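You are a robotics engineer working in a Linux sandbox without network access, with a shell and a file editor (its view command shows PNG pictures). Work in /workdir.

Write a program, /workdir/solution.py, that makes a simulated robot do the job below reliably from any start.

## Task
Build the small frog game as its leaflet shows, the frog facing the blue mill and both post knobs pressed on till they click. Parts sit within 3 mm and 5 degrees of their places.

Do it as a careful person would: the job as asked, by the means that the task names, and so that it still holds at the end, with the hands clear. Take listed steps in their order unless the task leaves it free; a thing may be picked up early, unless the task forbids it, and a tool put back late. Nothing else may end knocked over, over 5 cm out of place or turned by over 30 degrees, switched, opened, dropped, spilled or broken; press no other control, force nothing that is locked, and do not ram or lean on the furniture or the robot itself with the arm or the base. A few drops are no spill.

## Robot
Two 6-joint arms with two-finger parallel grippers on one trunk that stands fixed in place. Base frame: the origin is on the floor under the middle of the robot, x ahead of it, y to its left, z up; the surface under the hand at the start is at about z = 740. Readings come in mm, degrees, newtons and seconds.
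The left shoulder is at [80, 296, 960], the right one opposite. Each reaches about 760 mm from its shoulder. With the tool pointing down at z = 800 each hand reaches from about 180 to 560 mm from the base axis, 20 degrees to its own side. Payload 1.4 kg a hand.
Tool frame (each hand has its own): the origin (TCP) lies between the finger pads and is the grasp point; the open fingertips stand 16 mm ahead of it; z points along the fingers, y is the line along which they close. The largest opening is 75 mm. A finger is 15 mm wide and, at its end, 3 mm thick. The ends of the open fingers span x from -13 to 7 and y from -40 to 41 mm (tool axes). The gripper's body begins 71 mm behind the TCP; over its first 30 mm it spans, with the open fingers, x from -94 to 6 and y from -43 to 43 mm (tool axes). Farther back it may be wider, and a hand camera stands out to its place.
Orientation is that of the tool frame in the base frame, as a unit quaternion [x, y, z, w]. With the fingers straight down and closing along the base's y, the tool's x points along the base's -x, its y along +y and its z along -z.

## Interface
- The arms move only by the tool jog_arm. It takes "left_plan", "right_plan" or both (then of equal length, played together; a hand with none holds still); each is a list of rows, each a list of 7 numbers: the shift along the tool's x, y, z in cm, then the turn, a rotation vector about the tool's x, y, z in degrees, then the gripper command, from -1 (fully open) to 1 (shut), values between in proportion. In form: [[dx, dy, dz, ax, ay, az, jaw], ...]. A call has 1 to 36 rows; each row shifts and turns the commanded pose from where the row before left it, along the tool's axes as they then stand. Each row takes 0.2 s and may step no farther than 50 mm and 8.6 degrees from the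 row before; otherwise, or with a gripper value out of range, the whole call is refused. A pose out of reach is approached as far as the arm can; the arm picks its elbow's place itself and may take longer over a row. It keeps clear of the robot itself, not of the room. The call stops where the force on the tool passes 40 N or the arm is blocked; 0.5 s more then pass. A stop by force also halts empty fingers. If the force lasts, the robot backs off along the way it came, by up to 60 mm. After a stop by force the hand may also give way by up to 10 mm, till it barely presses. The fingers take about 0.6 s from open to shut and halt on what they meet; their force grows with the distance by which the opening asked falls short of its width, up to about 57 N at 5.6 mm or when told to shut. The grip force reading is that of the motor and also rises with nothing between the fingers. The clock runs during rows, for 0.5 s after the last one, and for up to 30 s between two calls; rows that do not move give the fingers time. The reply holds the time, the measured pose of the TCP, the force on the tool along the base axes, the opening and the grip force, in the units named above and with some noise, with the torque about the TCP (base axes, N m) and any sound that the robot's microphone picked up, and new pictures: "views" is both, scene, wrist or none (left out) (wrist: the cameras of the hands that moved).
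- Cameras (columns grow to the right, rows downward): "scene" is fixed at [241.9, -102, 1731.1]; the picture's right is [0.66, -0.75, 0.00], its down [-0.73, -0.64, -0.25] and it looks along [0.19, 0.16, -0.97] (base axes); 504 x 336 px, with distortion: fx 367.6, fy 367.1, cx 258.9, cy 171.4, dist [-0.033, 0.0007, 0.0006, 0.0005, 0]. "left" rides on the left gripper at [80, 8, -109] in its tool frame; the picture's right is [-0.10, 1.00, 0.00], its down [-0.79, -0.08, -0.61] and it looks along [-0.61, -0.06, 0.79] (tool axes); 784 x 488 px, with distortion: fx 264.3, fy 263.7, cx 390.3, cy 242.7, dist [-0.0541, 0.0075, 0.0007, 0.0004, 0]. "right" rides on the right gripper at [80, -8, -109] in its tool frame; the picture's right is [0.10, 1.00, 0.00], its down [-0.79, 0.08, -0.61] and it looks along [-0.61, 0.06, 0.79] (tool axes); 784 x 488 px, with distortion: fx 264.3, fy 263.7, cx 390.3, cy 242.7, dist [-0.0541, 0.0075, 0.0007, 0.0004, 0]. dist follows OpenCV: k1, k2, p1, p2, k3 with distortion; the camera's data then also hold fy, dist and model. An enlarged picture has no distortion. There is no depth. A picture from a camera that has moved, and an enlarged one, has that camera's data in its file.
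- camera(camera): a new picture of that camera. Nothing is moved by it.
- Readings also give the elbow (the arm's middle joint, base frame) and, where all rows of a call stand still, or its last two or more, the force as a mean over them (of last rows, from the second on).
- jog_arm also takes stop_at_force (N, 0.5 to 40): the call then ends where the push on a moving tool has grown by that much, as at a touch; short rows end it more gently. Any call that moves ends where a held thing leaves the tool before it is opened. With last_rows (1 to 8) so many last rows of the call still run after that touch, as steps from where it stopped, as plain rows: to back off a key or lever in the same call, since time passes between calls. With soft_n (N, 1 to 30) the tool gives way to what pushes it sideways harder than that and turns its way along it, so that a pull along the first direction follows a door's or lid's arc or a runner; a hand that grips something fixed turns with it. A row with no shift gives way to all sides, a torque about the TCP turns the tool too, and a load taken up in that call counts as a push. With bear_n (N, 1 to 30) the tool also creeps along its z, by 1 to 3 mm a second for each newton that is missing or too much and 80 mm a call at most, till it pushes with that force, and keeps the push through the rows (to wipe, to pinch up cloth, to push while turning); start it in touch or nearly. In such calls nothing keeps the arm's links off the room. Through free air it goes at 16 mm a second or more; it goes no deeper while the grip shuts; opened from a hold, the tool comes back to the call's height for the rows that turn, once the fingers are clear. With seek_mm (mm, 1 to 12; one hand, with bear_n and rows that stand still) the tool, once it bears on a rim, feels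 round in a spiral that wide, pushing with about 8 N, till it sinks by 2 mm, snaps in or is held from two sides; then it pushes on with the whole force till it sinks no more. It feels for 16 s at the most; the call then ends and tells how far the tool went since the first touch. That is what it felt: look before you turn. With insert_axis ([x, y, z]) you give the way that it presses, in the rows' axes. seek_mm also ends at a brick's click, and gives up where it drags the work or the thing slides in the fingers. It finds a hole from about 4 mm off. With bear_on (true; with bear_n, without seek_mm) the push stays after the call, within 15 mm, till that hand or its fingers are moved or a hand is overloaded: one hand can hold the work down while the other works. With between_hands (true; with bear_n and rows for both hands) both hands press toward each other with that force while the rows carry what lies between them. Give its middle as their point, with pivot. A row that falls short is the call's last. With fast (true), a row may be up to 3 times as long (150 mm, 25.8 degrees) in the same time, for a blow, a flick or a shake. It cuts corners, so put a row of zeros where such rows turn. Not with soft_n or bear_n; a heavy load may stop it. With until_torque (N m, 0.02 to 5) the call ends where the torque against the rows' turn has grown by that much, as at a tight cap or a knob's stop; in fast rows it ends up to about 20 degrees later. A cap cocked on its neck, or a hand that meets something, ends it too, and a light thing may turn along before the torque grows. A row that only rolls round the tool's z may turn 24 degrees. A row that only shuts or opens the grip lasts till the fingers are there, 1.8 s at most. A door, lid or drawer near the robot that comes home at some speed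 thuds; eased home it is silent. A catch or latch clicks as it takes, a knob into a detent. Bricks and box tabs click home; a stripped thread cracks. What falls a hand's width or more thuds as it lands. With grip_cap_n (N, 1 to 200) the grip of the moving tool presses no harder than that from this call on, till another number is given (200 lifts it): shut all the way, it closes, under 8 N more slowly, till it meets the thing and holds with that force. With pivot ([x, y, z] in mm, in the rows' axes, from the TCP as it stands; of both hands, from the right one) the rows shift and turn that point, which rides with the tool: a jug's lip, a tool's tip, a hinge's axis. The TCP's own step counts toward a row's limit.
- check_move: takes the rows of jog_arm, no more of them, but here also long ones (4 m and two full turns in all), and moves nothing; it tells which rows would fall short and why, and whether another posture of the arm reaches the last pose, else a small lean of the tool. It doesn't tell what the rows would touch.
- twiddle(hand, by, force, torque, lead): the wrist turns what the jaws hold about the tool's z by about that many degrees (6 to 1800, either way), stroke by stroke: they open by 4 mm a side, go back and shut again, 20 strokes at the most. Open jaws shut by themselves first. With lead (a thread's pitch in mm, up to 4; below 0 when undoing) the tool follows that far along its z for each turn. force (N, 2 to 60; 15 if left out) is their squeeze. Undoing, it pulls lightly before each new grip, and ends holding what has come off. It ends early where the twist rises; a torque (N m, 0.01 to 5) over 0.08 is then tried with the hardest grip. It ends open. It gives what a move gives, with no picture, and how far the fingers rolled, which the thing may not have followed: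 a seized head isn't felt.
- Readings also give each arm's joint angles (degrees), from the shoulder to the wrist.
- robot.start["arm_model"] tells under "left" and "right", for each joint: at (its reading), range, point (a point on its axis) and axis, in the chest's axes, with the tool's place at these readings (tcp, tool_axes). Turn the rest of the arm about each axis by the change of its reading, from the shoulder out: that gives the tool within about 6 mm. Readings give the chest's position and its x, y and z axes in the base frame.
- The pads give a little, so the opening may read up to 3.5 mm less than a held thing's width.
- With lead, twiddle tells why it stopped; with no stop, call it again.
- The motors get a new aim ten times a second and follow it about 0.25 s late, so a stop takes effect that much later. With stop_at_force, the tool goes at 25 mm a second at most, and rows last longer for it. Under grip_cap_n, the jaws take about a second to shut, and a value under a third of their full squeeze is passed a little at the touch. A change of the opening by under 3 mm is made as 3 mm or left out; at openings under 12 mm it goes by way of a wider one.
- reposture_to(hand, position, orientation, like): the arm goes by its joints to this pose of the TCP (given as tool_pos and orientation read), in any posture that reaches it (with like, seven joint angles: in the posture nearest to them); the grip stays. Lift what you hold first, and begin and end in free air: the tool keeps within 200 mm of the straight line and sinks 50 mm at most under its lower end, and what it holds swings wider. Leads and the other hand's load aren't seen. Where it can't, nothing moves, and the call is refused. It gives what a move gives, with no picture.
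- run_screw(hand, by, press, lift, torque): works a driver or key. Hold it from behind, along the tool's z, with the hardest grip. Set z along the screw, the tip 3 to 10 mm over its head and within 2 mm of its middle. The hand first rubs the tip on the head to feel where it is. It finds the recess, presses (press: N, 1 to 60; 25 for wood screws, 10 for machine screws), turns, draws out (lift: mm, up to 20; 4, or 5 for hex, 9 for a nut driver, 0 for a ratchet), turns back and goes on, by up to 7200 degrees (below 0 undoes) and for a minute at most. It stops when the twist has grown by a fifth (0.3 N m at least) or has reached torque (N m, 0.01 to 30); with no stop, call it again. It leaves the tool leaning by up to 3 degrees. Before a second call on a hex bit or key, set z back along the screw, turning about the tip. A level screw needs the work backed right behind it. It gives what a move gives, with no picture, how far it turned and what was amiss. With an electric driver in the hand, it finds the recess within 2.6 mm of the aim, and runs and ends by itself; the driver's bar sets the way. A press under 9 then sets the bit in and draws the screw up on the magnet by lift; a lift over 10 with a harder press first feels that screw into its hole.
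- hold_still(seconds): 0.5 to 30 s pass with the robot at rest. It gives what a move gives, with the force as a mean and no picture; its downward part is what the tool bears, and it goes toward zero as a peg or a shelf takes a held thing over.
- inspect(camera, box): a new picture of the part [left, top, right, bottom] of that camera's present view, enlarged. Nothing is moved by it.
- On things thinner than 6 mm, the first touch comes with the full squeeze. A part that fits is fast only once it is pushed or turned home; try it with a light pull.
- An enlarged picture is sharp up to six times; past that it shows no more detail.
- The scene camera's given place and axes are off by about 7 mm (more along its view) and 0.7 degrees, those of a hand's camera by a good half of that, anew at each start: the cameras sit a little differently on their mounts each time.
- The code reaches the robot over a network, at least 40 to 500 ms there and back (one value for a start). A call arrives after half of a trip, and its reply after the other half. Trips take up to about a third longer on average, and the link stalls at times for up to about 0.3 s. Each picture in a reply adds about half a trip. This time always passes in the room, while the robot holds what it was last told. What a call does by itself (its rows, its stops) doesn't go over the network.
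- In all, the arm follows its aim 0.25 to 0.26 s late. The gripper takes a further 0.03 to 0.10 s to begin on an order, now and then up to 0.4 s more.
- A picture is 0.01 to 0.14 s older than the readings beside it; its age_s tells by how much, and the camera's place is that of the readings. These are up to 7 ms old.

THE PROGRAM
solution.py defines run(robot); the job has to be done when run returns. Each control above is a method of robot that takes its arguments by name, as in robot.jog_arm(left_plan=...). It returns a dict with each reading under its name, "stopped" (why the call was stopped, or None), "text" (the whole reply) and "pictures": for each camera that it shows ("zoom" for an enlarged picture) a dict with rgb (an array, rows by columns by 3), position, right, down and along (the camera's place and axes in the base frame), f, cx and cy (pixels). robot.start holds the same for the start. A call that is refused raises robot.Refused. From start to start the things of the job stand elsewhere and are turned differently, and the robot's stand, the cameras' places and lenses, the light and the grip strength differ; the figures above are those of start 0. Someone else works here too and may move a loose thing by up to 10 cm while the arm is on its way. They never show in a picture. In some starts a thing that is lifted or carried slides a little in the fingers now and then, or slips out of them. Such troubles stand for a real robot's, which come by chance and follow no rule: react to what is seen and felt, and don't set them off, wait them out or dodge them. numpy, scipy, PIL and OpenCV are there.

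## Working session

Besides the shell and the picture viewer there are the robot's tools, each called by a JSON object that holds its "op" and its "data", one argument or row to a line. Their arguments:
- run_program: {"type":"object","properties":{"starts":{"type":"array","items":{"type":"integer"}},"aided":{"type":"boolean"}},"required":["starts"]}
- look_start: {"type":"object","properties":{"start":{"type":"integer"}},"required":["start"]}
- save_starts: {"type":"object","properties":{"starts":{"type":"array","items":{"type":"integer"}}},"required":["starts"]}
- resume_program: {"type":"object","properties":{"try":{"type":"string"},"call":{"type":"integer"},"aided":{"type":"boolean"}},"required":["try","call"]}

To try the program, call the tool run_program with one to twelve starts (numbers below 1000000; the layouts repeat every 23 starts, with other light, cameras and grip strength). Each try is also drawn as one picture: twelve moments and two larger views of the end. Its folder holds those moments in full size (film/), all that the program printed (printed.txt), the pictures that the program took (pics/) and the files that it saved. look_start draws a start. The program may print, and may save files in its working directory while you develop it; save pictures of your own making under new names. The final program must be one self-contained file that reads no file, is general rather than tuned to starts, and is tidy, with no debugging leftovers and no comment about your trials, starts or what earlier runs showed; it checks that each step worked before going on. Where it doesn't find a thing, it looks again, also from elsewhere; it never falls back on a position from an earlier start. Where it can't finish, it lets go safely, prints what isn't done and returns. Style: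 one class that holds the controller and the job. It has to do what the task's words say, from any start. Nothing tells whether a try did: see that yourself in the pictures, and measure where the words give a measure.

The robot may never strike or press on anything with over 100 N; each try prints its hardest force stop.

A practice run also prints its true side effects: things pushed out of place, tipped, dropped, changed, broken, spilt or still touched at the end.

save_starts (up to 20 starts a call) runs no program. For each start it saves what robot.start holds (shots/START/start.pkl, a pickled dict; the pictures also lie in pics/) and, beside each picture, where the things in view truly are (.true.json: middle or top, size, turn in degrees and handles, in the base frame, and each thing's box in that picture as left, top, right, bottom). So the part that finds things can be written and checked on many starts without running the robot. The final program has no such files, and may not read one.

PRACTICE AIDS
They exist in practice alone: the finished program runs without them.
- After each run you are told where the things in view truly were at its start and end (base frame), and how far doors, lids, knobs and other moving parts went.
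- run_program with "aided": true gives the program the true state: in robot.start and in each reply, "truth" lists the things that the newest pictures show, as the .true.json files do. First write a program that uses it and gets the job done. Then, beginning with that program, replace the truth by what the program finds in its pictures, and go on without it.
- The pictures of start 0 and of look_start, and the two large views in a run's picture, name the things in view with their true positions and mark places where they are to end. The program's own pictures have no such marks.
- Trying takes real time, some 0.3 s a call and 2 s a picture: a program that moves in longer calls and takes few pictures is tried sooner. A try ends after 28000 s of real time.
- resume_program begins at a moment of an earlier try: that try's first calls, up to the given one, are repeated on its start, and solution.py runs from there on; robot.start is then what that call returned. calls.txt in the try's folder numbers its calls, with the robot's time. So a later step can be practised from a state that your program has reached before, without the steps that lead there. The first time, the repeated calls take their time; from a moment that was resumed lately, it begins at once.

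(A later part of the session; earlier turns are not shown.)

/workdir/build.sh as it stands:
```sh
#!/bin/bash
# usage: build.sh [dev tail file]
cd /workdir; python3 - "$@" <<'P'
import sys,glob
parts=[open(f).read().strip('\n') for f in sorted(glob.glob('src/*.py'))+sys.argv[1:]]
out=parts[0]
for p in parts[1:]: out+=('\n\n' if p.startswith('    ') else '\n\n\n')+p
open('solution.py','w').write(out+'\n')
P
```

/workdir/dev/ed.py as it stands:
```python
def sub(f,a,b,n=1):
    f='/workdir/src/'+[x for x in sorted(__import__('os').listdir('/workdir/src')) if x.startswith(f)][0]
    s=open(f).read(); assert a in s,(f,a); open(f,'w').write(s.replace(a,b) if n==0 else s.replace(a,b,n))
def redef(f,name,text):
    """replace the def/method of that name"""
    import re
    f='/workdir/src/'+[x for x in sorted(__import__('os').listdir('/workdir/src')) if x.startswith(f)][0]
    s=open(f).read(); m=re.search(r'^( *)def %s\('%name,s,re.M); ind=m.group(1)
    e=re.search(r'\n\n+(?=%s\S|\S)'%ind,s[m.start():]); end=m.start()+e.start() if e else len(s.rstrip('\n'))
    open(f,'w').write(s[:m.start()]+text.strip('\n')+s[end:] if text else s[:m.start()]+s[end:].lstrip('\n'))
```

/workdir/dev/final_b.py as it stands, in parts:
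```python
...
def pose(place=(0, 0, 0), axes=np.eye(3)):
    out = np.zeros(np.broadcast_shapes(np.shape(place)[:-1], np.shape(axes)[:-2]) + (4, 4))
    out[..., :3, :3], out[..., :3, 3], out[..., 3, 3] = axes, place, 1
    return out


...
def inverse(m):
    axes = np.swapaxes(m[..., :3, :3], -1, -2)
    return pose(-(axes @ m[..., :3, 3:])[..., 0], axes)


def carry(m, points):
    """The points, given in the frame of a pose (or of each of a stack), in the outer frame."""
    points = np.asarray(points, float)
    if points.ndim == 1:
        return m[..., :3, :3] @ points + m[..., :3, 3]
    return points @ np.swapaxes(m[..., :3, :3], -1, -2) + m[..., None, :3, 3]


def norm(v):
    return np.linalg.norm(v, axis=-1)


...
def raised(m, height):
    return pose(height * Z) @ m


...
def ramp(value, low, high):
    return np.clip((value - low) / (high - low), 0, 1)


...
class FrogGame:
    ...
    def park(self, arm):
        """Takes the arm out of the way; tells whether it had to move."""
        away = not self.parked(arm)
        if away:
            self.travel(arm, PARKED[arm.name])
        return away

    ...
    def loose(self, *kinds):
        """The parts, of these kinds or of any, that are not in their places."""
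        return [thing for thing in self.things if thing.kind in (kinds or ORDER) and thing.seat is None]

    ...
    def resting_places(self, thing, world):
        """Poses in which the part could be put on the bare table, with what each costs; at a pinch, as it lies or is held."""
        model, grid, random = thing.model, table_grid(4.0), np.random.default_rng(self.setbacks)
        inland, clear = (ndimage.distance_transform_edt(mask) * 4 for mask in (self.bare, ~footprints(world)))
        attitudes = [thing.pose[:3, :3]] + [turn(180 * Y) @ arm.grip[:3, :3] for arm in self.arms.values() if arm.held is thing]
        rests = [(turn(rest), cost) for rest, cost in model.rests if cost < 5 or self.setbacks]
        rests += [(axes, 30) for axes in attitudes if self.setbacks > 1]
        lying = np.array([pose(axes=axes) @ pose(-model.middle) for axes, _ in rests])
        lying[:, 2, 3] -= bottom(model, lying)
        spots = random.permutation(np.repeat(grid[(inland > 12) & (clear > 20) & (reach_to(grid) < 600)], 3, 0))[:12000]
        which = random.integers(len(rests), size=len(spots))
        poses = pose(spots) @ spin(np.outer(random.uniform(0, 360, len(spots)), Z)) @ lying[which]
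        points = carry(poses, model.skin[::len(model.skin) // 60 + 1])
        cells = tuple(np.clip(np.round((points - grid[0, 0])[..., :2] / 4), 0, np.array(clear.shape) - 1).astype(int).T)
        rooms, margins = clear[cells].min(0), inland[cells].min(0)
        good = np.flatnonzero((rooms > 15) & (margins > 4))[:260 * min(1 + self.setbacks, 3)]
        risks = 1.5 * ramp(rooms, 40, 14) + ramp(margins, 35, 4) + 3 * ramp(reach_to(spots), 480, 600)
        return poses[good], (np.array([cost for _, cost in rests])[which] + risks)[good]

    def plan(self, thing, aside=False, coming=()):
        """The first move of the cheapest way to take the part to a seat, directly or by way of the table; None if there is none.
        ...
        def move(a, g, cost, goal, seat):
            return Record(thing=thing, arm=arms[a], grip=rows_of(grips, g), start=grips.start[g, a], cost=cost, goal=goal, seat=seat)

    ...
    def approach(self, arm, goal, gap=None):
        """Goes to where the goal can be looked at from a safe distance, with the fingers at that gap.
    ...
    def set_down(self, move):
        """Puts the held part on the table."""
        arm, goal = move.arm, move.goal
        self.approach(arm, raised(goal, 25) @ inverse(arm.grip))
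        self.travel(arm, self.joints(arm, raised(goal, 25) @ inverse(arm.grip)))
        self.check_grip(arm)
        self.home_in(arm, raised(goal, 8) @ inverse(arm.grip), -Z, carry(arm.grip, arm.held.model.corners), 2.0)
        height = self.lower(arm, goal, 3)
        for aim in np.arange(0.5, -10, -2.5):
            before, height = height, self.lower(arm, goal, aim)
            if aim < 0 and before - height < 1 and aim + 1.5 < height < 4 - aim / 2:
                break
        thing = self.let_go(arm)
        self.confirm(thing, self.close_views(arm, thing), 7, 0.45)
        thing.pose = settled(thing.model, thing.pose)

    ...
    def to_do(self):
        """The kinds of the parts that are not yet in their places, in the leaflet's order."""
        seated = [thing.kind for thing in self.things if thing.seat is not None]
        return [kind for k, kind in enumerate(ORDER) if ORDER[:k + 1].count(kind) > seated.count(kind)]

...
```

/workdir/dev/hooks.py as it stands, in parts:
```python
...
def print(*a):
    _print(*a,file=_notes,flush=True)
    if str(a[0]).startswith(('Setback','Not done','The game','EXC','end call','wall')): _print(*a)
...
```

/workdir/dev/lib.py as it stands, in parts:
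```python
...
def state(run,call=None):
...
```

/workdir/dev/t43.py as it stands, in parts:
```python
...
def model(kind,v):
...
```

View /workdir/pics/b.png

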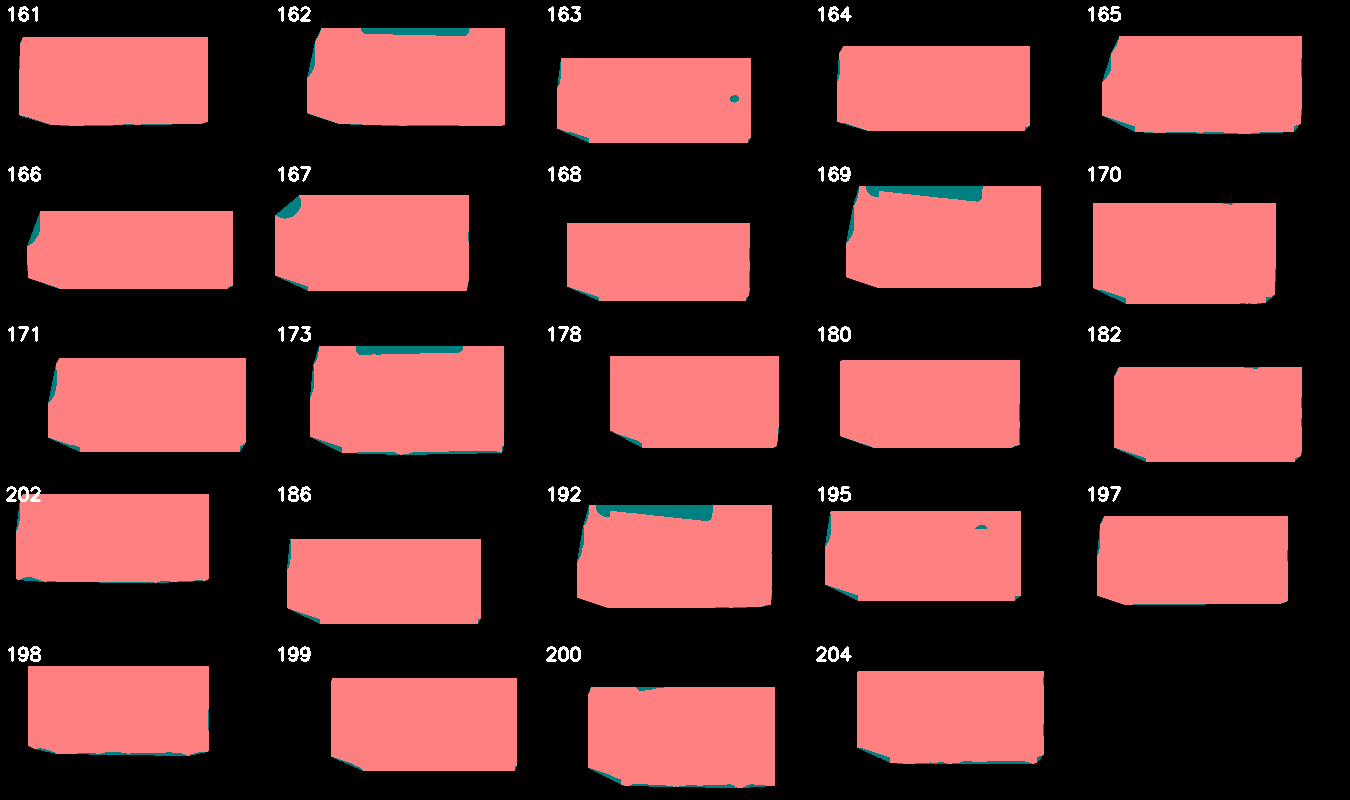

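```bash
cd /workdir && export OMP_NUM_THREADS=1 && nproc && cat dev/e5.py | head -70; grep -n "def ramp" -A4 src/*.py
```

```text
1
RESUME=("029_start1",192)
def job(g):
    if g.resumed: g.survey=lambda:None; g.take_stock=lambda v:None
    g.build()
def run(robot): dev_run(robot,job)
src/d_vision.py:39:def ramp(value, low, high):
src/d_vision.py-40-    return np.clip((value - low) / (high - low), 0, 1)
src/d_vision.py-41-
src/d_vision.py-42-
src/d_vision.py-43-def likeness(rgb):
```

```bash
cd /workdir && export OMP_NUM_THREADS=1 && python3 - <<'E'
exec(open('/workdir/dev/ed.py').read())
sub('i',"risks = 1.5 * ramp(rooms, 40, 14) + ramp(margins, 35, 4) + 3","risks = 1.5 * ramp(rooms, 40, 14) + ramp(margins, 35, 4) + EDGE * ramp(margins, 110, 10) + 3")
E
cat > /tmp/t.py <<'E'
exec(open('/workdir/dev/lib.py').read())
import re
t0=time.time(); R=[]
for d in sorted(glob.glob('runs/04[7-9]_*')+glob.glob('runs/05[34]_*')):
    for l in open(d+'/notes.txt'):
        m=re.match(r'== call (\d+) .*PICK (.*?) (left|right) .* from \((\S+) (\S+) .* to \(',l)
        if not m or time.time()-t0>520: continue
        g=state(d[5:],int(m[1])); th=min(g.loose(m[2]),key=lambda t:norm(t.pose[:2,3]-(float(m[4]),float(m[5]))))
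        inl=ndimage.distance_transform_edt(g.bare)*4; out=[]
        aside=m[2]!=g.to_do()[0]
        for EDGE in (0,1.5):
            mv=g.plan(th,aside)
            if mv is None: out.append((np.nan,np.nan)); continue
            if mv.seat is not None: out.append((999,mv.cost)); continue
            c=np.round((carry(mv.goal,th.model.middle)[:2]-(140,-540))/4).astype(int); out.append((inl[c[0],c[1]],mv.cost))
        R.append(np.ravel(out)); print(d[-3:],m[2],aside,np.ravel(out).round(1),flush=True)
E
python3 /tmp/t.py | tr '\n' ';' | tr -s ' '
```

```text
161 bridge False [60. 9.7 60. 10.6];161 bridge False [82.5 10.9 82.5 11.5];161 sun True [80. 6.9 92. 7.6];161 knob False [48. 9.2 64. 9.9];162 bridge False [ 77.3 7.7 999. 8.4];162 knob False [56. 8.8 56. 9.8];163 frog False [56.1 6.3 56.1 7.5];163 bridge False [48. 9.6 48. 10.8];163 sun False [41.8 8.4 41.8 8.8];164 bridge False [ 48. 9.9 999. 10.3];164 side board False [52. 5.6 92. 6.8];164 side board False [72. 6.3 92. 7. ];165 bridge False [52. 18.9 52. 20.7];165 bridge False [56. 9.9 56. 10.6];165 bridge False [52. 10.4 56. 10.6];165 back board False [60. 9.4 84. 10.6];167 frog False [ 60. 7.2 126.5 7.8];167 sun True [129.1 8.9 129.1 8.9];168 bridge False [40.8 21.9 56. 24.4];168 bridge False [43.1 11.4 43.1 12.6];169 sun False [40. 7.6 40. 8.8];169 sun False [40. 6.8 40. 7.8];170 frog False [76. 5.2 76. 6. ];171 rail True [36. 8. 36. 9.3];171 side board False [ 48. 7. 168. 8.1];171 back board False [ 48. 6. 999. 7.3];173 frog False [76. 18.6 96.2 19.4];173 frog False [46.8 9.7 84. 11.4];173 rail True [56. 10.5 56. 11.6];178 side board False [68. 12.1 68. 13.5];180 sun False [40. 12.3 68. 13.2];182 frog False [39.4 26.9 39.4 29.6];182 frog False [52.6 20.4 48. 24. ];182 frog False [52. 12.5 52. 13.9];182 bridge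 False [28.3 10.9 40. 12.2];182 side board False [84. 6.7 52. 7.7];202 bridge False [52. 18.8 52. 20.1];202 bridge False [56. 12.2 56. 13.1];202 rail True [56. 53.5 56. 54.1];202 sun True [108. 11.8 108. 12.2];186 frog False [44. 5.8 44. 7.1];186 bridge False [56. 9.9 64. 10.7];186 sun False [56. 7.3 88. 8.4];192 side board False [36. 6.7 36. 7.9];192 sun False [57.3 8.4 57.3 9.5];192 sun False [44. 6.2 44. 7.1];195 rail True [72.1 53.4 92. 53.9];195 sun False [60. 17.9 60. 18.8];198 frog False [58.2 7.1 58.2 8.2];198 rail True [68. 55.6 84. 56.1];198 mill False [33. 10.5 33. 11.9];199 frog False [40. 5.7 64. 7.6];199 frog False [62.1 15.5 62.1 16.5];199 mill False [ 56. 10.1 999. 11.5];199 bridge False [87.7 10.9 87.7 11.4];200 bridge False [40. 28.8 40. 30.8];200 bridge False [32. 10.7 32. 12. ];200 bridge False [60. 10.2 60. 11.1];200 side board False [107.3 7. 124. 7.3];200 knob False [112. 5. 134.2 5.3];204 rail True [49.5 53.5 52. 54. ];204 bridge False [32.2 11.3 64. 12.2];204 sun False [50.9 11.9 50.9 13.1];210 bridge False [ 64. 9.4 999. 10.3];210 side board False [44. 5.8 76. 7. ];210 side board False [76. 6.5 76. 7.2];215 side board False [ 44. 6.8 999. 8.4];218 rail True [76. 53.4 96. 53.8];218 sun False [62.1 16.7 62.1 17.6];223 frog False [44. 9.9 44. 11.7];223 bridge False [28. 26.7 28. 28.2];223 bridge False [28. 28.5 28. 29.2];223 side board False [112. 7.1 112. 7.3];223 knob False [ 96. 5.2 120. 5.2];226 rail True [52. 10.4 52. 11.4];226 sun True [76. 11.4 96. 12.1];228 bridge False [72. 9.8 72. 11.2];228 side board False [60. 6.8 60. 8. ];184 bridge False [ 40. 10. 176. 11.9];184 bridge False [28. 11.4 74.7 12.5];184 rail True [24. 10. 40. 11.5];184 sun True [68. 12.1 68. 13. ];184 knob False [36. 6.5 36. 7.8];187 bridge False [88. 8.7 88. 9.1];187 side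 board False [52. 5.9 80. 7.6];187 side board False [80. 7.2 80. 7.9];188 back board False [72. 9.2 72. 10.2];190 frog False [72. 7.6 72. 8.6];190 sun True [ 92. 8.9 107.7 9.4];193 frog False [76. 5.6 76. 6.5];196 frog False [80. 17.6 80. 18.6];196 frog False [136. 9.4 136. 9.6];196 rail True [44. 10.6 44. 11.9];203 rail True [48. 10.6 48. 11.9];203 sun False [40.2 9.8 40.2 11. ];205 bridge False [64. 10. 64. 11.];205 side board False [128. 6.6 128. 7.4];
```

```bash
cd /workdir && export OMP_NUM_THREADS=1 && python3 - <<'E'
exec(open('/workdir/dev/ed.py').read())
sub('i',"ramp(margins, 35, 4) + EDGE * ramp(margins, 110, 10) + 3","2 * ramp(margins, 100, 4) ** 2 + 3")
sub('j','''        """Puts the held part on the table."""
        arm, goal = move.arm, move.goal
        self.approach(arm, raised(goal, 25) @ inverse(arm.grip))
''','''        """Carries the held part low over the table and puts it down."""
        arm, goal = move.arm, move.goal
        self.park(arm.other)
''')
E
diff -r src src_054; ./build.sh dev/hooks.py dev/e5.py
```

```text
diff -r src/i_plan.py src_054/i_plan.py
73c73
<         risks = 1.5 * ramp(rooms, 40, 14) + 2 * ramp(margins, 100, 4) ** 2 + 3 * ramp(reach_to(spots), 480, 600)
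---
>         risks = 1.5 * ramp(rooms, 40, 14) + ramp(margins, 35, 4) + 3 * ramp(reach_to(spots), 480, 600)
diff -r src/j_hands.py src_054/j_hands.py
217c217
<         """Carries the held part low over the table and puts it down."""
---
>         """Puts the held part on the table."""
219c219
<         self.park(arm.other)
---
>         self.approach(arm, raised(goal, 25) @ inverse(arm.grip))
```

{"op": "run_program", "data": {
  "starts": [232,236,185,189,191,194,201,206]
}}

```text
start 232: the program ran to its end; ended at 1199 s after 600 calls; force stops 0; side effects: none; picture: runs/056_start232/film.png
truly, at the start (base frame, mm): small frog game base middle [399.0, 40.0, 818.0], turned -90.0 degrees; brass frog middle [382.0, -233.0, 759.0], turned 20.0 degrees; blue mill middle [531.0, -266.0, 753.0], turned -105.0 degrees; yellow bridge middle [217.0, -116.0, 760.0], turned -101.0 degrees; sloping side board middle [415.0, 202.0, 785.0], turned -5.0 degrees; yellow bridge middle [461.0, -224.0, 760.0], turned 45.0 degrees; sloping side board middle [418.0, 240.0, 785.0], turned -5.0 degrees; lettered back board middle [421.0, 278.0, 794.0], turned -5.0 degrees; top rail middle [259.0, 16.0, 746.0], turned -91.0 degrees; yellow sun middle [453.0, -105.0, 757.0], turned -83.0 degrees; post knob middle [468.0, 330.0, 753.0], turned 112.0 degrees; post knob middle [232.0, 175.0, 753.0], turned -18.0 degrees; peg holder middle [365.0, -160.0, 752.0], turned -90.0 degrees; board holder middle [418.0, 240.0, 754.0], turned -5.0 degrees; frog game leaflet middle [710.0, -3.0, 873.0], turned -93.0 degrees
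truly, at the end (base frame, mm): small frog game base middle [399.0, 40.0, 818.0], turned -90.0 degrees; brass frog middle [423.0, 40.0, 797.0], turned -90.0 degrees; blue mill middle [348.0, 39.0, 807.0], turned 90.0 degrees; yellow bridge middle [349.0, 98.0, 794.0], turned -90.0 degrees; sloping side board middle [399.0, -60.0, 820.0], turned 0.0 degrees; yellow bridge middle [349.0, -18.0, 794.0], turned 89.0 degrees; sloping side board middle [399.0, 138.0, 820.0], turned 0.0 degrees; lettered back board middle [483.0, 38.0, 829.0], turned -90.0 degrees; top rail middle [483.0, 39.0, 881.0], turned -90.0 degrees; yellow sun middle [483.0, 38.0, 903.0], turned -90.0 degrees; post knob middle [483.0, 138.0, 901.0], turned 18.0 degrees; post knob middle [482.0, -60.0, 901.0], turned 140.0 degrees; board holder middle [418.0, 240.0, 754.0], turned -5.0 degrees; peg holder middle [365.0, -160.0, 752.0], turned -90.0 degrees; scrap tray middle [500.0, 570.0, 753.0], turned -90.0 degrees
Setback: the frog is not where it was
The game is built.
end call 600 t=1199 cpu=411
wall 2025 mem 479

start 236: the program ran to its end; ended at 1161 s after 539 calls; force stops 0; side effects: none; picture: runs/056_start236/film.png
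truly, at the start (base frame, mm): small frog game base middle [446.0, 58.0, 818.0], turned -94.0 degrees; brass frog middle [310.0, -201.0, 764.0], turned 63.0 degrees; blue mill middle [389.0, -224.0, 753.0], turned 103.0 degrees; yellow bridge middle [275.0, -47.0, 760.0], turned -55.0 degrees; sloping side board middle [526.0, 272.0, 785.0], turned -25.0 degrees; yellow bridge middle [456.0, -166.0, 760.0], turned 30.0 degrees; sloping side board middle [542.0, 306.0, 785.0], turned -25.0 degrees; lettered back board middle [557.0, 341.0, 794.0], turned -25.0 degrees; top rail middle [312.0, 70.0, 746.0], turned -90.0 degrees; yellow sun middle [603.0, 81.0, 766.0], turned -132.0 degrees; post knob middle [289.0, 306.0, 753.0], turned 91.0 degrees; post knob middle [342.0, 290.0, 753.0], turned 65.0 degrees; peg holder middle [415.0, -110.0, 752.0], turned -90.0 degrees; board holder middle [542.0, 306.0, 754.0], turned -25.0 degrees
truly, at the end (base frame, mm): small frog game base middle [446.0, 58.0, 818.0], turned -94.0 degrees; brass frog middle [471.0, 55.0, 797.0], turned -94.0 degrees; blue mill middle [397.0, 61.0, 807.0], turned 86.0 degrees; yellow bridge middle [392.0, 3.0, 794.0], turned -94.0 degrees; sloping side board middle [455.0, 156.0, 820.0], turned -5.0 degrees; yellow bridge middle [401.0, 120.0, 794.0], turned 87.0 degrees; sloping side board middle [438.0, -41.0, 820.0], turned -4.0 degrees; lettered back board middle [530.0, 50.0, 829.0], turned -94.0 degrees; top rail middle [530.0, 50.0, 881.0], turned -94.0 degrees; yellow sun middle [530.0, 50.0, 903.0], turned 86.0 degrees; post knob middle [538.0, 150.0, 901.0], turned -98.0 degrees; post knob middle [522.0, -48.0, 901.0], turned -70.0 degrees; peg holder middle [415.0, -110.0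, 752.0], turned -90.0 degrees; board holder middle [541.0, 306.0, 754.0], turned -24.0 degrees; brass follower middle [340.0, 650.0, 745.0], turned -90.0 degrees; piston wing nut middle [430.0, 620.0, 751.0], turned -90.0 degrees
Setback: the sun does not lie as it seemed to
Setback: the sun cannot be got at as it seems to lie
The game is built.
end call 539 t=1161 cpu=400
wall 1864 mem 557

start 185: the program ran to its end; ended at 1191 s after 513 calls; force stops 0; side effects: none; picture: runs/056_start185/film.png
truly, at the start (base frame, mm): small frog game base middle [455.0, -80.0, 818.0], turned -90.0 degrees; brass frog middle [308.0, -13.0, 777.0], turned -76.0 degrees; blue mill middle [510.0, -351.0, 753.0], turned 38.0 degrees; yellow bridge middle [431.0, -336.0, 760.0], turned -166.0 degrees; sloping side board middle [457.0, 72.0, 785.0], turned 9.0 degrees; yellow bridge middle [647.0, -306.0, 760.0], turned 126.0 degrees; sloping side board middle [451.0, 109.0, 785.0], turned 9.0 degrees; lettered back board middle [445.0, 147.0, 794.0], turned 9.0 degrees; top rail middle [316.0, -44.0, 746.0], turned -83.0 degrees; yellow sun middle [371.0, -356.0, 766.0], turned -135.0 degrees; post knob middle [504.0, 253.0, 753.0], turned 42.0 degrees; post knob middle [595.0, 32.0, 753.0], turned 137.0 degrees; brass follower middle [340.0, 500.0, 745.0], turned -90.0 degrees; peg holder middle [415.0, -260.0, 752.0], turned -90.0 degrees; piston wing nut middle [430.0, 470.0, 751.0], turned -90.0 degrees; piston spacer middle [340.0, 600.0, 752.0], turned -90.0 degrees
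truly, at the end (base frame, mm): small frog game base middle [455.0, -80.0, 818.0], turned -90.0 degrees; brass frog middle [480.0, -80.0, 797.0], turned -90.0 degrees; blue mill middle [405.0, -81.0, 807.0], turned 90.0 degrees; yellow bridge middle [405.0, -139.0, 794.0], turned -91.0 degrees; sloping side board middle [454.0, 19.0, 820.0], turned 0.0 degrees; yellow bridge middle [405.0, -22.0, 794.0], turned -90.0 degrees; sloping side board middle [455.0, -179.0, 820.0], turned 0.0 degrees; lettered back board middle [540.0, -80.0, 829.0], turned 90.0 degrees; top rail middle [539.0, -80.0, 881.0], turned 90.0 degrees; yellow sun middle [538.0, -79.0, 903.0], turned 90.0 degrees; post knob middle [539.0, 19.0, 901.0], turned 121.0 degrees; post knob middle [539.0, -179.0, 901.0], turned 63.0 degrees; peg holder middle [415.0, -260.0, 752.0], turned -90.0 degrees; piston spacer middle [340.0, 600.0, 752.0], turned -90.0 degrees; board holder middle [451.0, 106.0, 754.0], turned 9.0 degrees; scrap tray middle [550.0, 470.0, 753.0], turned -90.0 degrees
Setback: the knob is not where it was
The game is built.
end call 513 t=1191 cpu=413
wall 1935 mem 359

start 189: the program ran to its end; ended at 932 s after 476 calls; force stops 0; side effects: none; picture: runs/056_start189/film.png
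truly, at the start (base frame, mm): small frog game base middle [467.0, -92.0, 818.0], turned -96.0 degrees; brass frog middle [451.0, -329.0, 764.0], turned -26.0 degrees; blue mill middle [542.0, -355.0, 753.0], turned 99.0 degrees; yellow bridge middle [294.0, -351.0, 760.0], turned 12.0 degrees; sloping side board middle [437.0, 98.0, 785.0], turned -1.0 degrees; yellow bridge middle [353.0, -337.0, 760.0], turned 123.0 degrees; sloping side board middle [437.0, 136.0, 785.0], turned -1.0 degrees; lettered back board middle [438.0, 174.0, 794.0], turned -1.0 degrees; top rail middle [298.0, -87.0, 746.0], turned -95.0 degrees; yellow sun middle [274.0, -268.0, 766.0], turned -114.0 degrees; post knob middle [569.0, 282.0, 753.0], turned -131.0 degrees; post knob middle [316.0, 94.0, 753.0], turned 101.0 degrees; peg holder middle [415.0, -260.0, 752.0], turned -90.0 degrees; board holder middle [437.0, 136.0, 754.0], turned -1.0 degrees
truly, at the end (base frame, mm): small frog game base middle [467.0, -92.0, 818.0], turned -96.0 degrees; brass frog middle [492.0, -95.0, 797.0], turned -96.0 degrees; blue mill middle [417.0, -86.0, 807.0], turned -96.0 degrees; yellow bridge middle [411.0, -144.0, 794.0], turned 83.0 degrees; sloping side board middle [479.0, 7.0, 820.0], turned -6.0 degrees; yellow bridge middle [424.0, -29.0, 794.0], turned -96.0 degrees; sloping side board middle [457.0, -190.0, 820.0], turned -6.0 degrees; lettered back board middle [551.0, -100.0, 829.0], turned 84.0 degrees; top rail middle [552.0, -102.0, 881.0], turned 84.0 degrees; yellow sun middle [552.0, -101.0, 903.0], turned 83.0 degrees; post knob middle [562.0, -3.0, 901.0], turned -178.0 degrees; post knob middle [540.0, -200.0, 901.0], turned -20.0 degrees; peg holder middle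 [415.0, -260.0, 752.0], turned -90.0 degrees; board holder middle [436.0, 134.0, 754.0], turned -1.0 degrees; scrap tray middle [550.0, 470.0, 753.0], turned -90.0 degrees
Setback: the bridge does not lie as it seemed to
The game is built.
end call 476 t=932 cpu=346
wall 1651 mem 389

start 191: the program ran to its end; ended at 1248 s after 594 calls; force stops 0; side effects: none; picture: runs/056_start191/film.png
truly, at the start (base frame, mm): small frog game base middle [403.0, 26.0, 818.0], turned -94.0 degrees; brass frog middle [393.0, -160.0, 776.0], turned -88.0 degrees; blue mill middle [503.0, -264.0, 753.0], turned 60.0 degrees; yellow bridge middle [254.0, 24.0, 773.0], turned 67.0 degrees; sloping side board middle [420.0, 193.0, 785.0], turned -13.0 degrees; yellow bridge middle [228.0, -122.0, 760.0], turned -122.0 degrees; sloping side board middle [428.0, 230.0, 785.0], turned -13.0 degrees; lettered back board middle [436.0, 267.0, 794.0], turned -13.0 degrees; top rail middle [253.0, 75.0, 746.0], turned -90.0 degrees; yellow sun middle [499.0, -130.0, 776.0], turned 167.0 degrees; post knob middle [232.0, 256.0, 753.0], turned -155.0 degrees; post knob middle [309.0, 284.0, 753.0], turned 32.0 degrees; peg holder middle [394.0, -160.0, 752.0], turned -88.0 degrees; board holder middle [428.0, 230.0, 754.0], turned -13.0 degrees
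truly, at the end (base frame, mm): small frog game base middle [430.0, 11.0, 818.0], turned -94.0 degrees; brass frog middle [454.0, 9.0, 797.0], turned -94.0 degrees; blue mill middle [379.0, 15.0, 807.0], turned 86.0 degrees; yellow bridge middle [376.0, -44.0, 794.0], turned 86.0 degrees; sloping side board middle [436.0, 110.0, 820.0], turned -4.0 degrees; yellow bridge middle [383.0, 72.0, 794.0], turned -94.0 degrees; sloping side board middle [423.0, -88.0, 820.0], turned -4.0 degrees; lettered back board middle [514.0, 5.0, 829.0], turned -94.0 degrees; top rail middle [514.0, 6.0, 881.0], turned 86.0 degrees; yellow sun middle [514.0, 6.0, 903.0], turned 85.0 degrees; post knob middle [507.0, -93.0, 901.0], turned -138.0 degrees; post knob middle [520.0, 104.0, 901.0], turned -176.0 degrees; board holder middle [428.0, 230.0, 754.0], turned -13.0 degrees; peg holder middle [393.0, -160.0, 752.0], turned -88.0 degrees; piston wing nut middle [380.0, 570.0, 751.0], turned -90.0 degrees; brass follower middle [290.0, 600.0, 745.0], turned -90.0 degrees
The game is built.
end call 594 t=1248 cpu=462
wall 2107 mem 393

start 194: the program ran to its end; ended at 1046 s after 538 calls; force stops 0; side effects: none; picture: runs/056_start194/film.png
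truly, at the start (base frame, mm): small frog game base middle [451.0, -151.0, 818.0], turned 180.0 degrees; brass frog middle [280.0, -380.0, 764.0], turned 0.0 degrees; blue mill middle [607.0, -268.0, 753.0], turned -114.0 degrees; yellow bridge middle [550.0, -356.0, 760.0], turned -119.0 degrees; sloping side board middle [472.0, 44.0, 785.0], turned -16.0 degrees; yellow bridge middle [266.0, -296.0, 760.0], turned -74.0 degrees; sloping side board middle [483.0, 80.0, 785.0], turned -16.0 degrees; lettered back board middle [493.0, 117.0, 794.0], turned -16.0 degrees; top rail middle [303.0, -130.0, 746.0], turned -92.0 degrees; yellow sun middle [390.0, -406.0, 766.0], turned -134.0 degrees; post knob middle [342.0, 60.0, 753.0], turned 132.0 degrees; post knob middle [378.0, 205.0, 753.0], turned -3.0 degrees; peg holder middle [432.0, -303.0, 752.0], turned -91.0 degrees; board holder middle [483.0, 80.0, 754.0], turned -16.0 degrees
truly, at the end (base frame, mm): small frog game base middle [451.0, -151.0, 818.0], turned 180.0 degrees; brass frog middle [451.0, -176.0, 797.0], turned -180.0 degrees; blue mill middle [451.0, -101.0, 807.0], turned 180.0 degrees; yellow bridge middle [393.0, -101.0, 794.0], turned 0.0 degrees; sloping side board middle [352.0, -151.0, 820.0], turned -90.0 degrees; yellow bridge middle [509.0, -101.0, 794.0], turned 180.0 degrees; sloping side board middle [550.0, -152.0, 820.0], turned -90.0 degrees; lettered back board middle [451.0, -235.0, 829.0], turned 180.0 degrees; top rail middle [451.0, -235.0, 881.0], turned 0.0 degrees; yellow sun middle [451.0, -234.0, 903.0], turned -180.0 degrees; post knob middle [352.0, -235.0, 901.0], turned -92.0 degrees; post knob middle [550.0, -235.0, 901.0], turned -96.0 degrees; brass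 follower middle [340.0, 450.0, 745.0], turned -90.0 degrees; peg holder middle [432.0, -303.0, 752.0], turned -91.0 degrees; piston wing nut middle [430.0, 420.0, 751.0], turned -90.0 degrees; scrap tray middle [550.0, 420.0, 753.0], turned -90.0 degrees
The game is built.
end call 538 t=1046 cpu=374
wall 1785 mem 369

start 201: the program ran to its end; ended at 1132 s after 530 calls; force stops 0; side effects: none; picture: runs/056_start201/film.png
truly, at the start (base frame, mm): small frog game base middle [466.0, -96.0, 818.0], turned -1.0 degrees; brass frog middle [383.0, -346.0, 764.0], turned 101.0 degrees; blue mill middle [613.0, -355.0, 753.0], turned 124.0 degrees; yellow bridge middle [281.0, -227.0, 760.0], turned 112.0 degrees; sloping side board middle [431.0, 41.0, 785.0], turned -9.0 degrees; yellow bridge middle [614.0, -203.0, 760.0], turned -65.0 degrees; sloping side board middle [437.0, 78.0, 785.0], turned -9.0 degrees; lettered back board middle [442.0, 116.0, 794.0], turned -9.0 degrees; top rail middle [305.0, -54.0, 746.0], turned -83.0 degrees; yellow sun middle [613.0, 3.0, 766.0], turned -62.0 degrees; post knob middle [396.0, 267.0, 753.0], turned 60.0 degrees; post knob middle [586.0, 89.0, 753.0], turned -131.0 degrees; peg holder middle [415.0, -260.0, 752.0], turned -90.0 degrees; brass follower middle [340.0, 500.0, 745.0], turned -90.0 degrees; piston wing nut middle [430.0, 470.0, 751.0], turned -90.0 degrees; piston spacer middle [340.0, 600.0, 752.0], turned -90.0 degrees
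truly, at the end (base frame, mm): small frog game base middle [466.0, -96.0, 818.0], turned -1.0 degrees; brass frog middle [466.0, -72.0, 797.0], turned -1.0 degrees; blue mill middle [467.0, -146.0, 807.0], turned 179.0 degrees; yellow bridge middle [407.0, -146.0, 794.0], turned 179.0 degrees; sloping side board middle [367.0, -94.0, 820.0], turned 89.0 degrees; yellow bridge middle [524.0, -147.0, 794.0], turned 0.0 degrees; sloping side board middle [565.0, -97.0, 820.0], turned 89.0 degrees; lettered back board middle [468.0, -12.0, 829.0], turned -1.0 degrees; top rail middle [466.0, -12.0, 881.0], turned 180.0 degrees; yellow sun middle [466.0, -12.0, 903.0], turned 0.0 degrees; post knob middle [368.0, -11.0, 901.0], turned -78.0 degrees; post knob middle [566.0, -13.0, 901.0], turned -95.0 degrees; peg holder middle [415.0, -260.0, 752.0], turned -90.0 degrees; piston spacer middle [340.0, 600.0, 752.0], turned -90.0 degrees; scrap tray middle [550.0, 470.0, 753.0], turned -90.0 degrees; board holder middle [437.0, 79.0, 754.0], turned -9.0 degrees
The game is built.
end call 530 t=1131 cpu=411
wall 1911 mem 402

start 206: the program ran to its end; ended at 1588 s after 684 calls; force stops 0; side effects: none; picture: runs/056_start206/film.png
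truly, at the start (base frame, mm): small frog game base middle [455.0, -130.0, 818.0], turned -90.0 degrees; brass frog middle [444.0, -407.0, 764.0], turned -41.0 degrees; blue mill middle [574.0, -336.0, 753.0], turned 107.0 degrees; yellow bridge middle [329.0, -190.0, 746.0], turned 70.0 degrees; sloping side board middle [368.0, 22.0, 785.0], turned 9.0 degrees; yellow bridge middle [581.0, -228.0, 760.0], turned 76.0 degrees; sloping side board middle [362.0, 60.0, 785.0], turned 9.0 degrees; lettered back board middle [357.0, 98.0, 794.0], turned 9.0 degrees; top rail middle [293.0, -133.0, 746.0], turned -96.0 degrees; yellow sun middle [558.0, -405.0, 766.0], turned 65.0 degrees; post knob middle [530.0, 145.0, 753.0], turned 156.0 degrees; post knob middle [590.0, -48.0, 753.0], turned 11.0 degrees; board holder middle [362.0, 60.0, 754.0], turned 9.0 degrees; peg holder middle [415.0, -310.0, 752.0], turned -90.0 degrees
truly, at the end (base frame, mm): small frog game base middle [429.0, -130.0, 818.0], turned -92.0 degrees; brass frog middle [454.0, -132.0, 797.0], turned -92.0 degrees; blue mill middle [379.0, -129.0, 807.0], turned 88.0 degrees; yellow bridge middle [378.0, -187.0, 794.0], turned -92.0 degrees; sloping side board middle [425.0, -229.0, 820.0], turned -1.0 degrees; yellow bridge middle [381.0, -72.0, 794.0], turned -92.0 degrees; sloping side board middle [431.0, -31.0, 820.0], turned -2.0 degrees; lettered back board middle [513.0, -132.0, 829.0], turned 88.0 degrees; top rail middle [513.0, -132.0, 881.0], turned 88.0 degrees; yellow sun middle [514.0, -132.0, 903.0], turned 88.0 degrees; post knob middle [515.0, -34.0, 901.0], turned 154.0 degrees; post knob middle [510.0, -232.0, 901.0], turned -137.0 degrees; peg holder middle [415.0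, -310.0, 752.0], turned -90.0 degrees; scrap tray middle [550.0, 420.0, 753.0], turned -90.0 degrees; board holder middle [362.0, 58.0, 754.0], turned 9.0 degrees
Setback: the bridge is not where it was
Setback: not found: bridge
The game is built.
end call 684 t=1588 cpu=532
wall 2388 mem 384
```

```bash
cd /workdir && grep -n "base moved\|PULL\|^stock\|^survey" runs/056_start191/notes.txt | cut -c1-160; echo; grep -n -B6 -A8 "not found" runs/056_start206/notes.txt | cut -c1-170 | head -50; echo; grep -h "^down\|lean" runs/056_start*/notes.txt | awk '/lean/{print prev, $0} {prev=$0}' | cut -c1-90
```

```text
1:survey 20 16 20 [0, 0, 0, 0, 0, 0, 0, 0, 0, 0, 0, 0, 0, 0, 0, 0] 174.9
22:stock base(429 13 818 y-94 t0) side board(421 196 784 y-13 t0) side board(429 234 784 y-13 t0) back board(437 271 794 y167 t0) board holder(429 234 754 y-13 

95-  -- search, call 266
96-spot bridge 0.16 [ 448. -371.  769.]
97-spot sun 0.12 [ 441. -339.  771.]
98-spot sun 0.1 [ 480. -327.  737.]
99-spot sun 0.09 [ 439. -368.  772.]
100-spot sun 0.09 [403. 424. 757.]
101:Setback: not found: bridge
102-   (call 320)
103-  -- search, call 320
104-spot bridge 0.27 [ 448. -373.  764.]
105-== call 332 t=933 cpu=389 PICK bridge right w12 d4 sq1 c0.1 tilt 6 from (449 -373 741 y-33 t2) to 0
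106-confirm bridge 0.77 0.79 433 [-0.3 -4.  -1.2  0.4  0.1  0.9]
107-confirm bridge 0.79 0.76 860 [ 0.5 -0.3 -0.9  0.3  0.4 -0. ]
108-confirm bridge 0.74 0.68 1255 [ 0.3  0.1 -0.2  0.2  0.2  0. ]
109-gripped bridge 12.0 11.1 1.1

down -2.0 -0.4 [-1.1, 0.1, 2.0]   lean [-0.5 -0.1]
down -4.5 -0.7 [2.2, 0.9, 3.4]   lean [-0.4  0. ]
down -4.5 -1.8 [-1.0, -0.9, 2.4]   lean [0.1 0.1]
down -4.5 -0.7 [0.1, 0.8, 1.9]   lean [-0.2  0.1]
down -4.5 -0.4 [0.0, -0.2, 7.1]   lean [0.3 0.1]
down -4.5 -0.8 [1.2, 0.0, 3.9]   lean [-0.1 -0.2]
down -4.5 -3.0 [-2.4, -5.4, 2.4]   lean [-0.1 -0. ]
down -4.5 -0.6 [-0.9, 0.2, 2.2]   lean [ 0.1 -0. ]
down -2.0 0.7 [-1.3, 0.0, 2.5]   lean [-0.5 -0.2]
down -4.5 -0.9 [1.7, -0.9, 3.8]   lean [ 0.2 -0.2]
down -2.0 1.5 [-0.1, -0.3, 4.0]   lean [ 0. -0.]
down -2.0 0.0 [-1.9, 1.3, 2.4]   lean [0.1 0.1]
down -4.5 -1.8 [-3.7, 0.7, 2.8]   lean [-0.1 -0.4]
down -2.0 1.3 [1.8, -0.8, 4.2]   lean [-0.1  0.1]
down -2.0 0.1 [-2.0, -1.0, 3.1]   lean [-0.1  0.3]
down -4.5 -0.6 [-0.3, 1.5, 3.5]   lean [ 0.4 -0.6]
```

```bash
cd /workdir && export OMP_NUM_THREADS=1 && ./final.sh && md5sum solution.py && cp solution.py dev/final_c.py && rm -rf src_056 && cp -r src src_056 && grep -c "open(\|pickle\|DEV\|truth" solution.py
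```

```text
unused function run
2529 lines; longest 140
2493:            print("Setback:", trouble)
2525:        print("Not done: " + ", ".join(self.to_do()) if self.to_do() else "The game is built.")
494794daf20dc1562815dd9c6fb00fd4  solution.py
0
```

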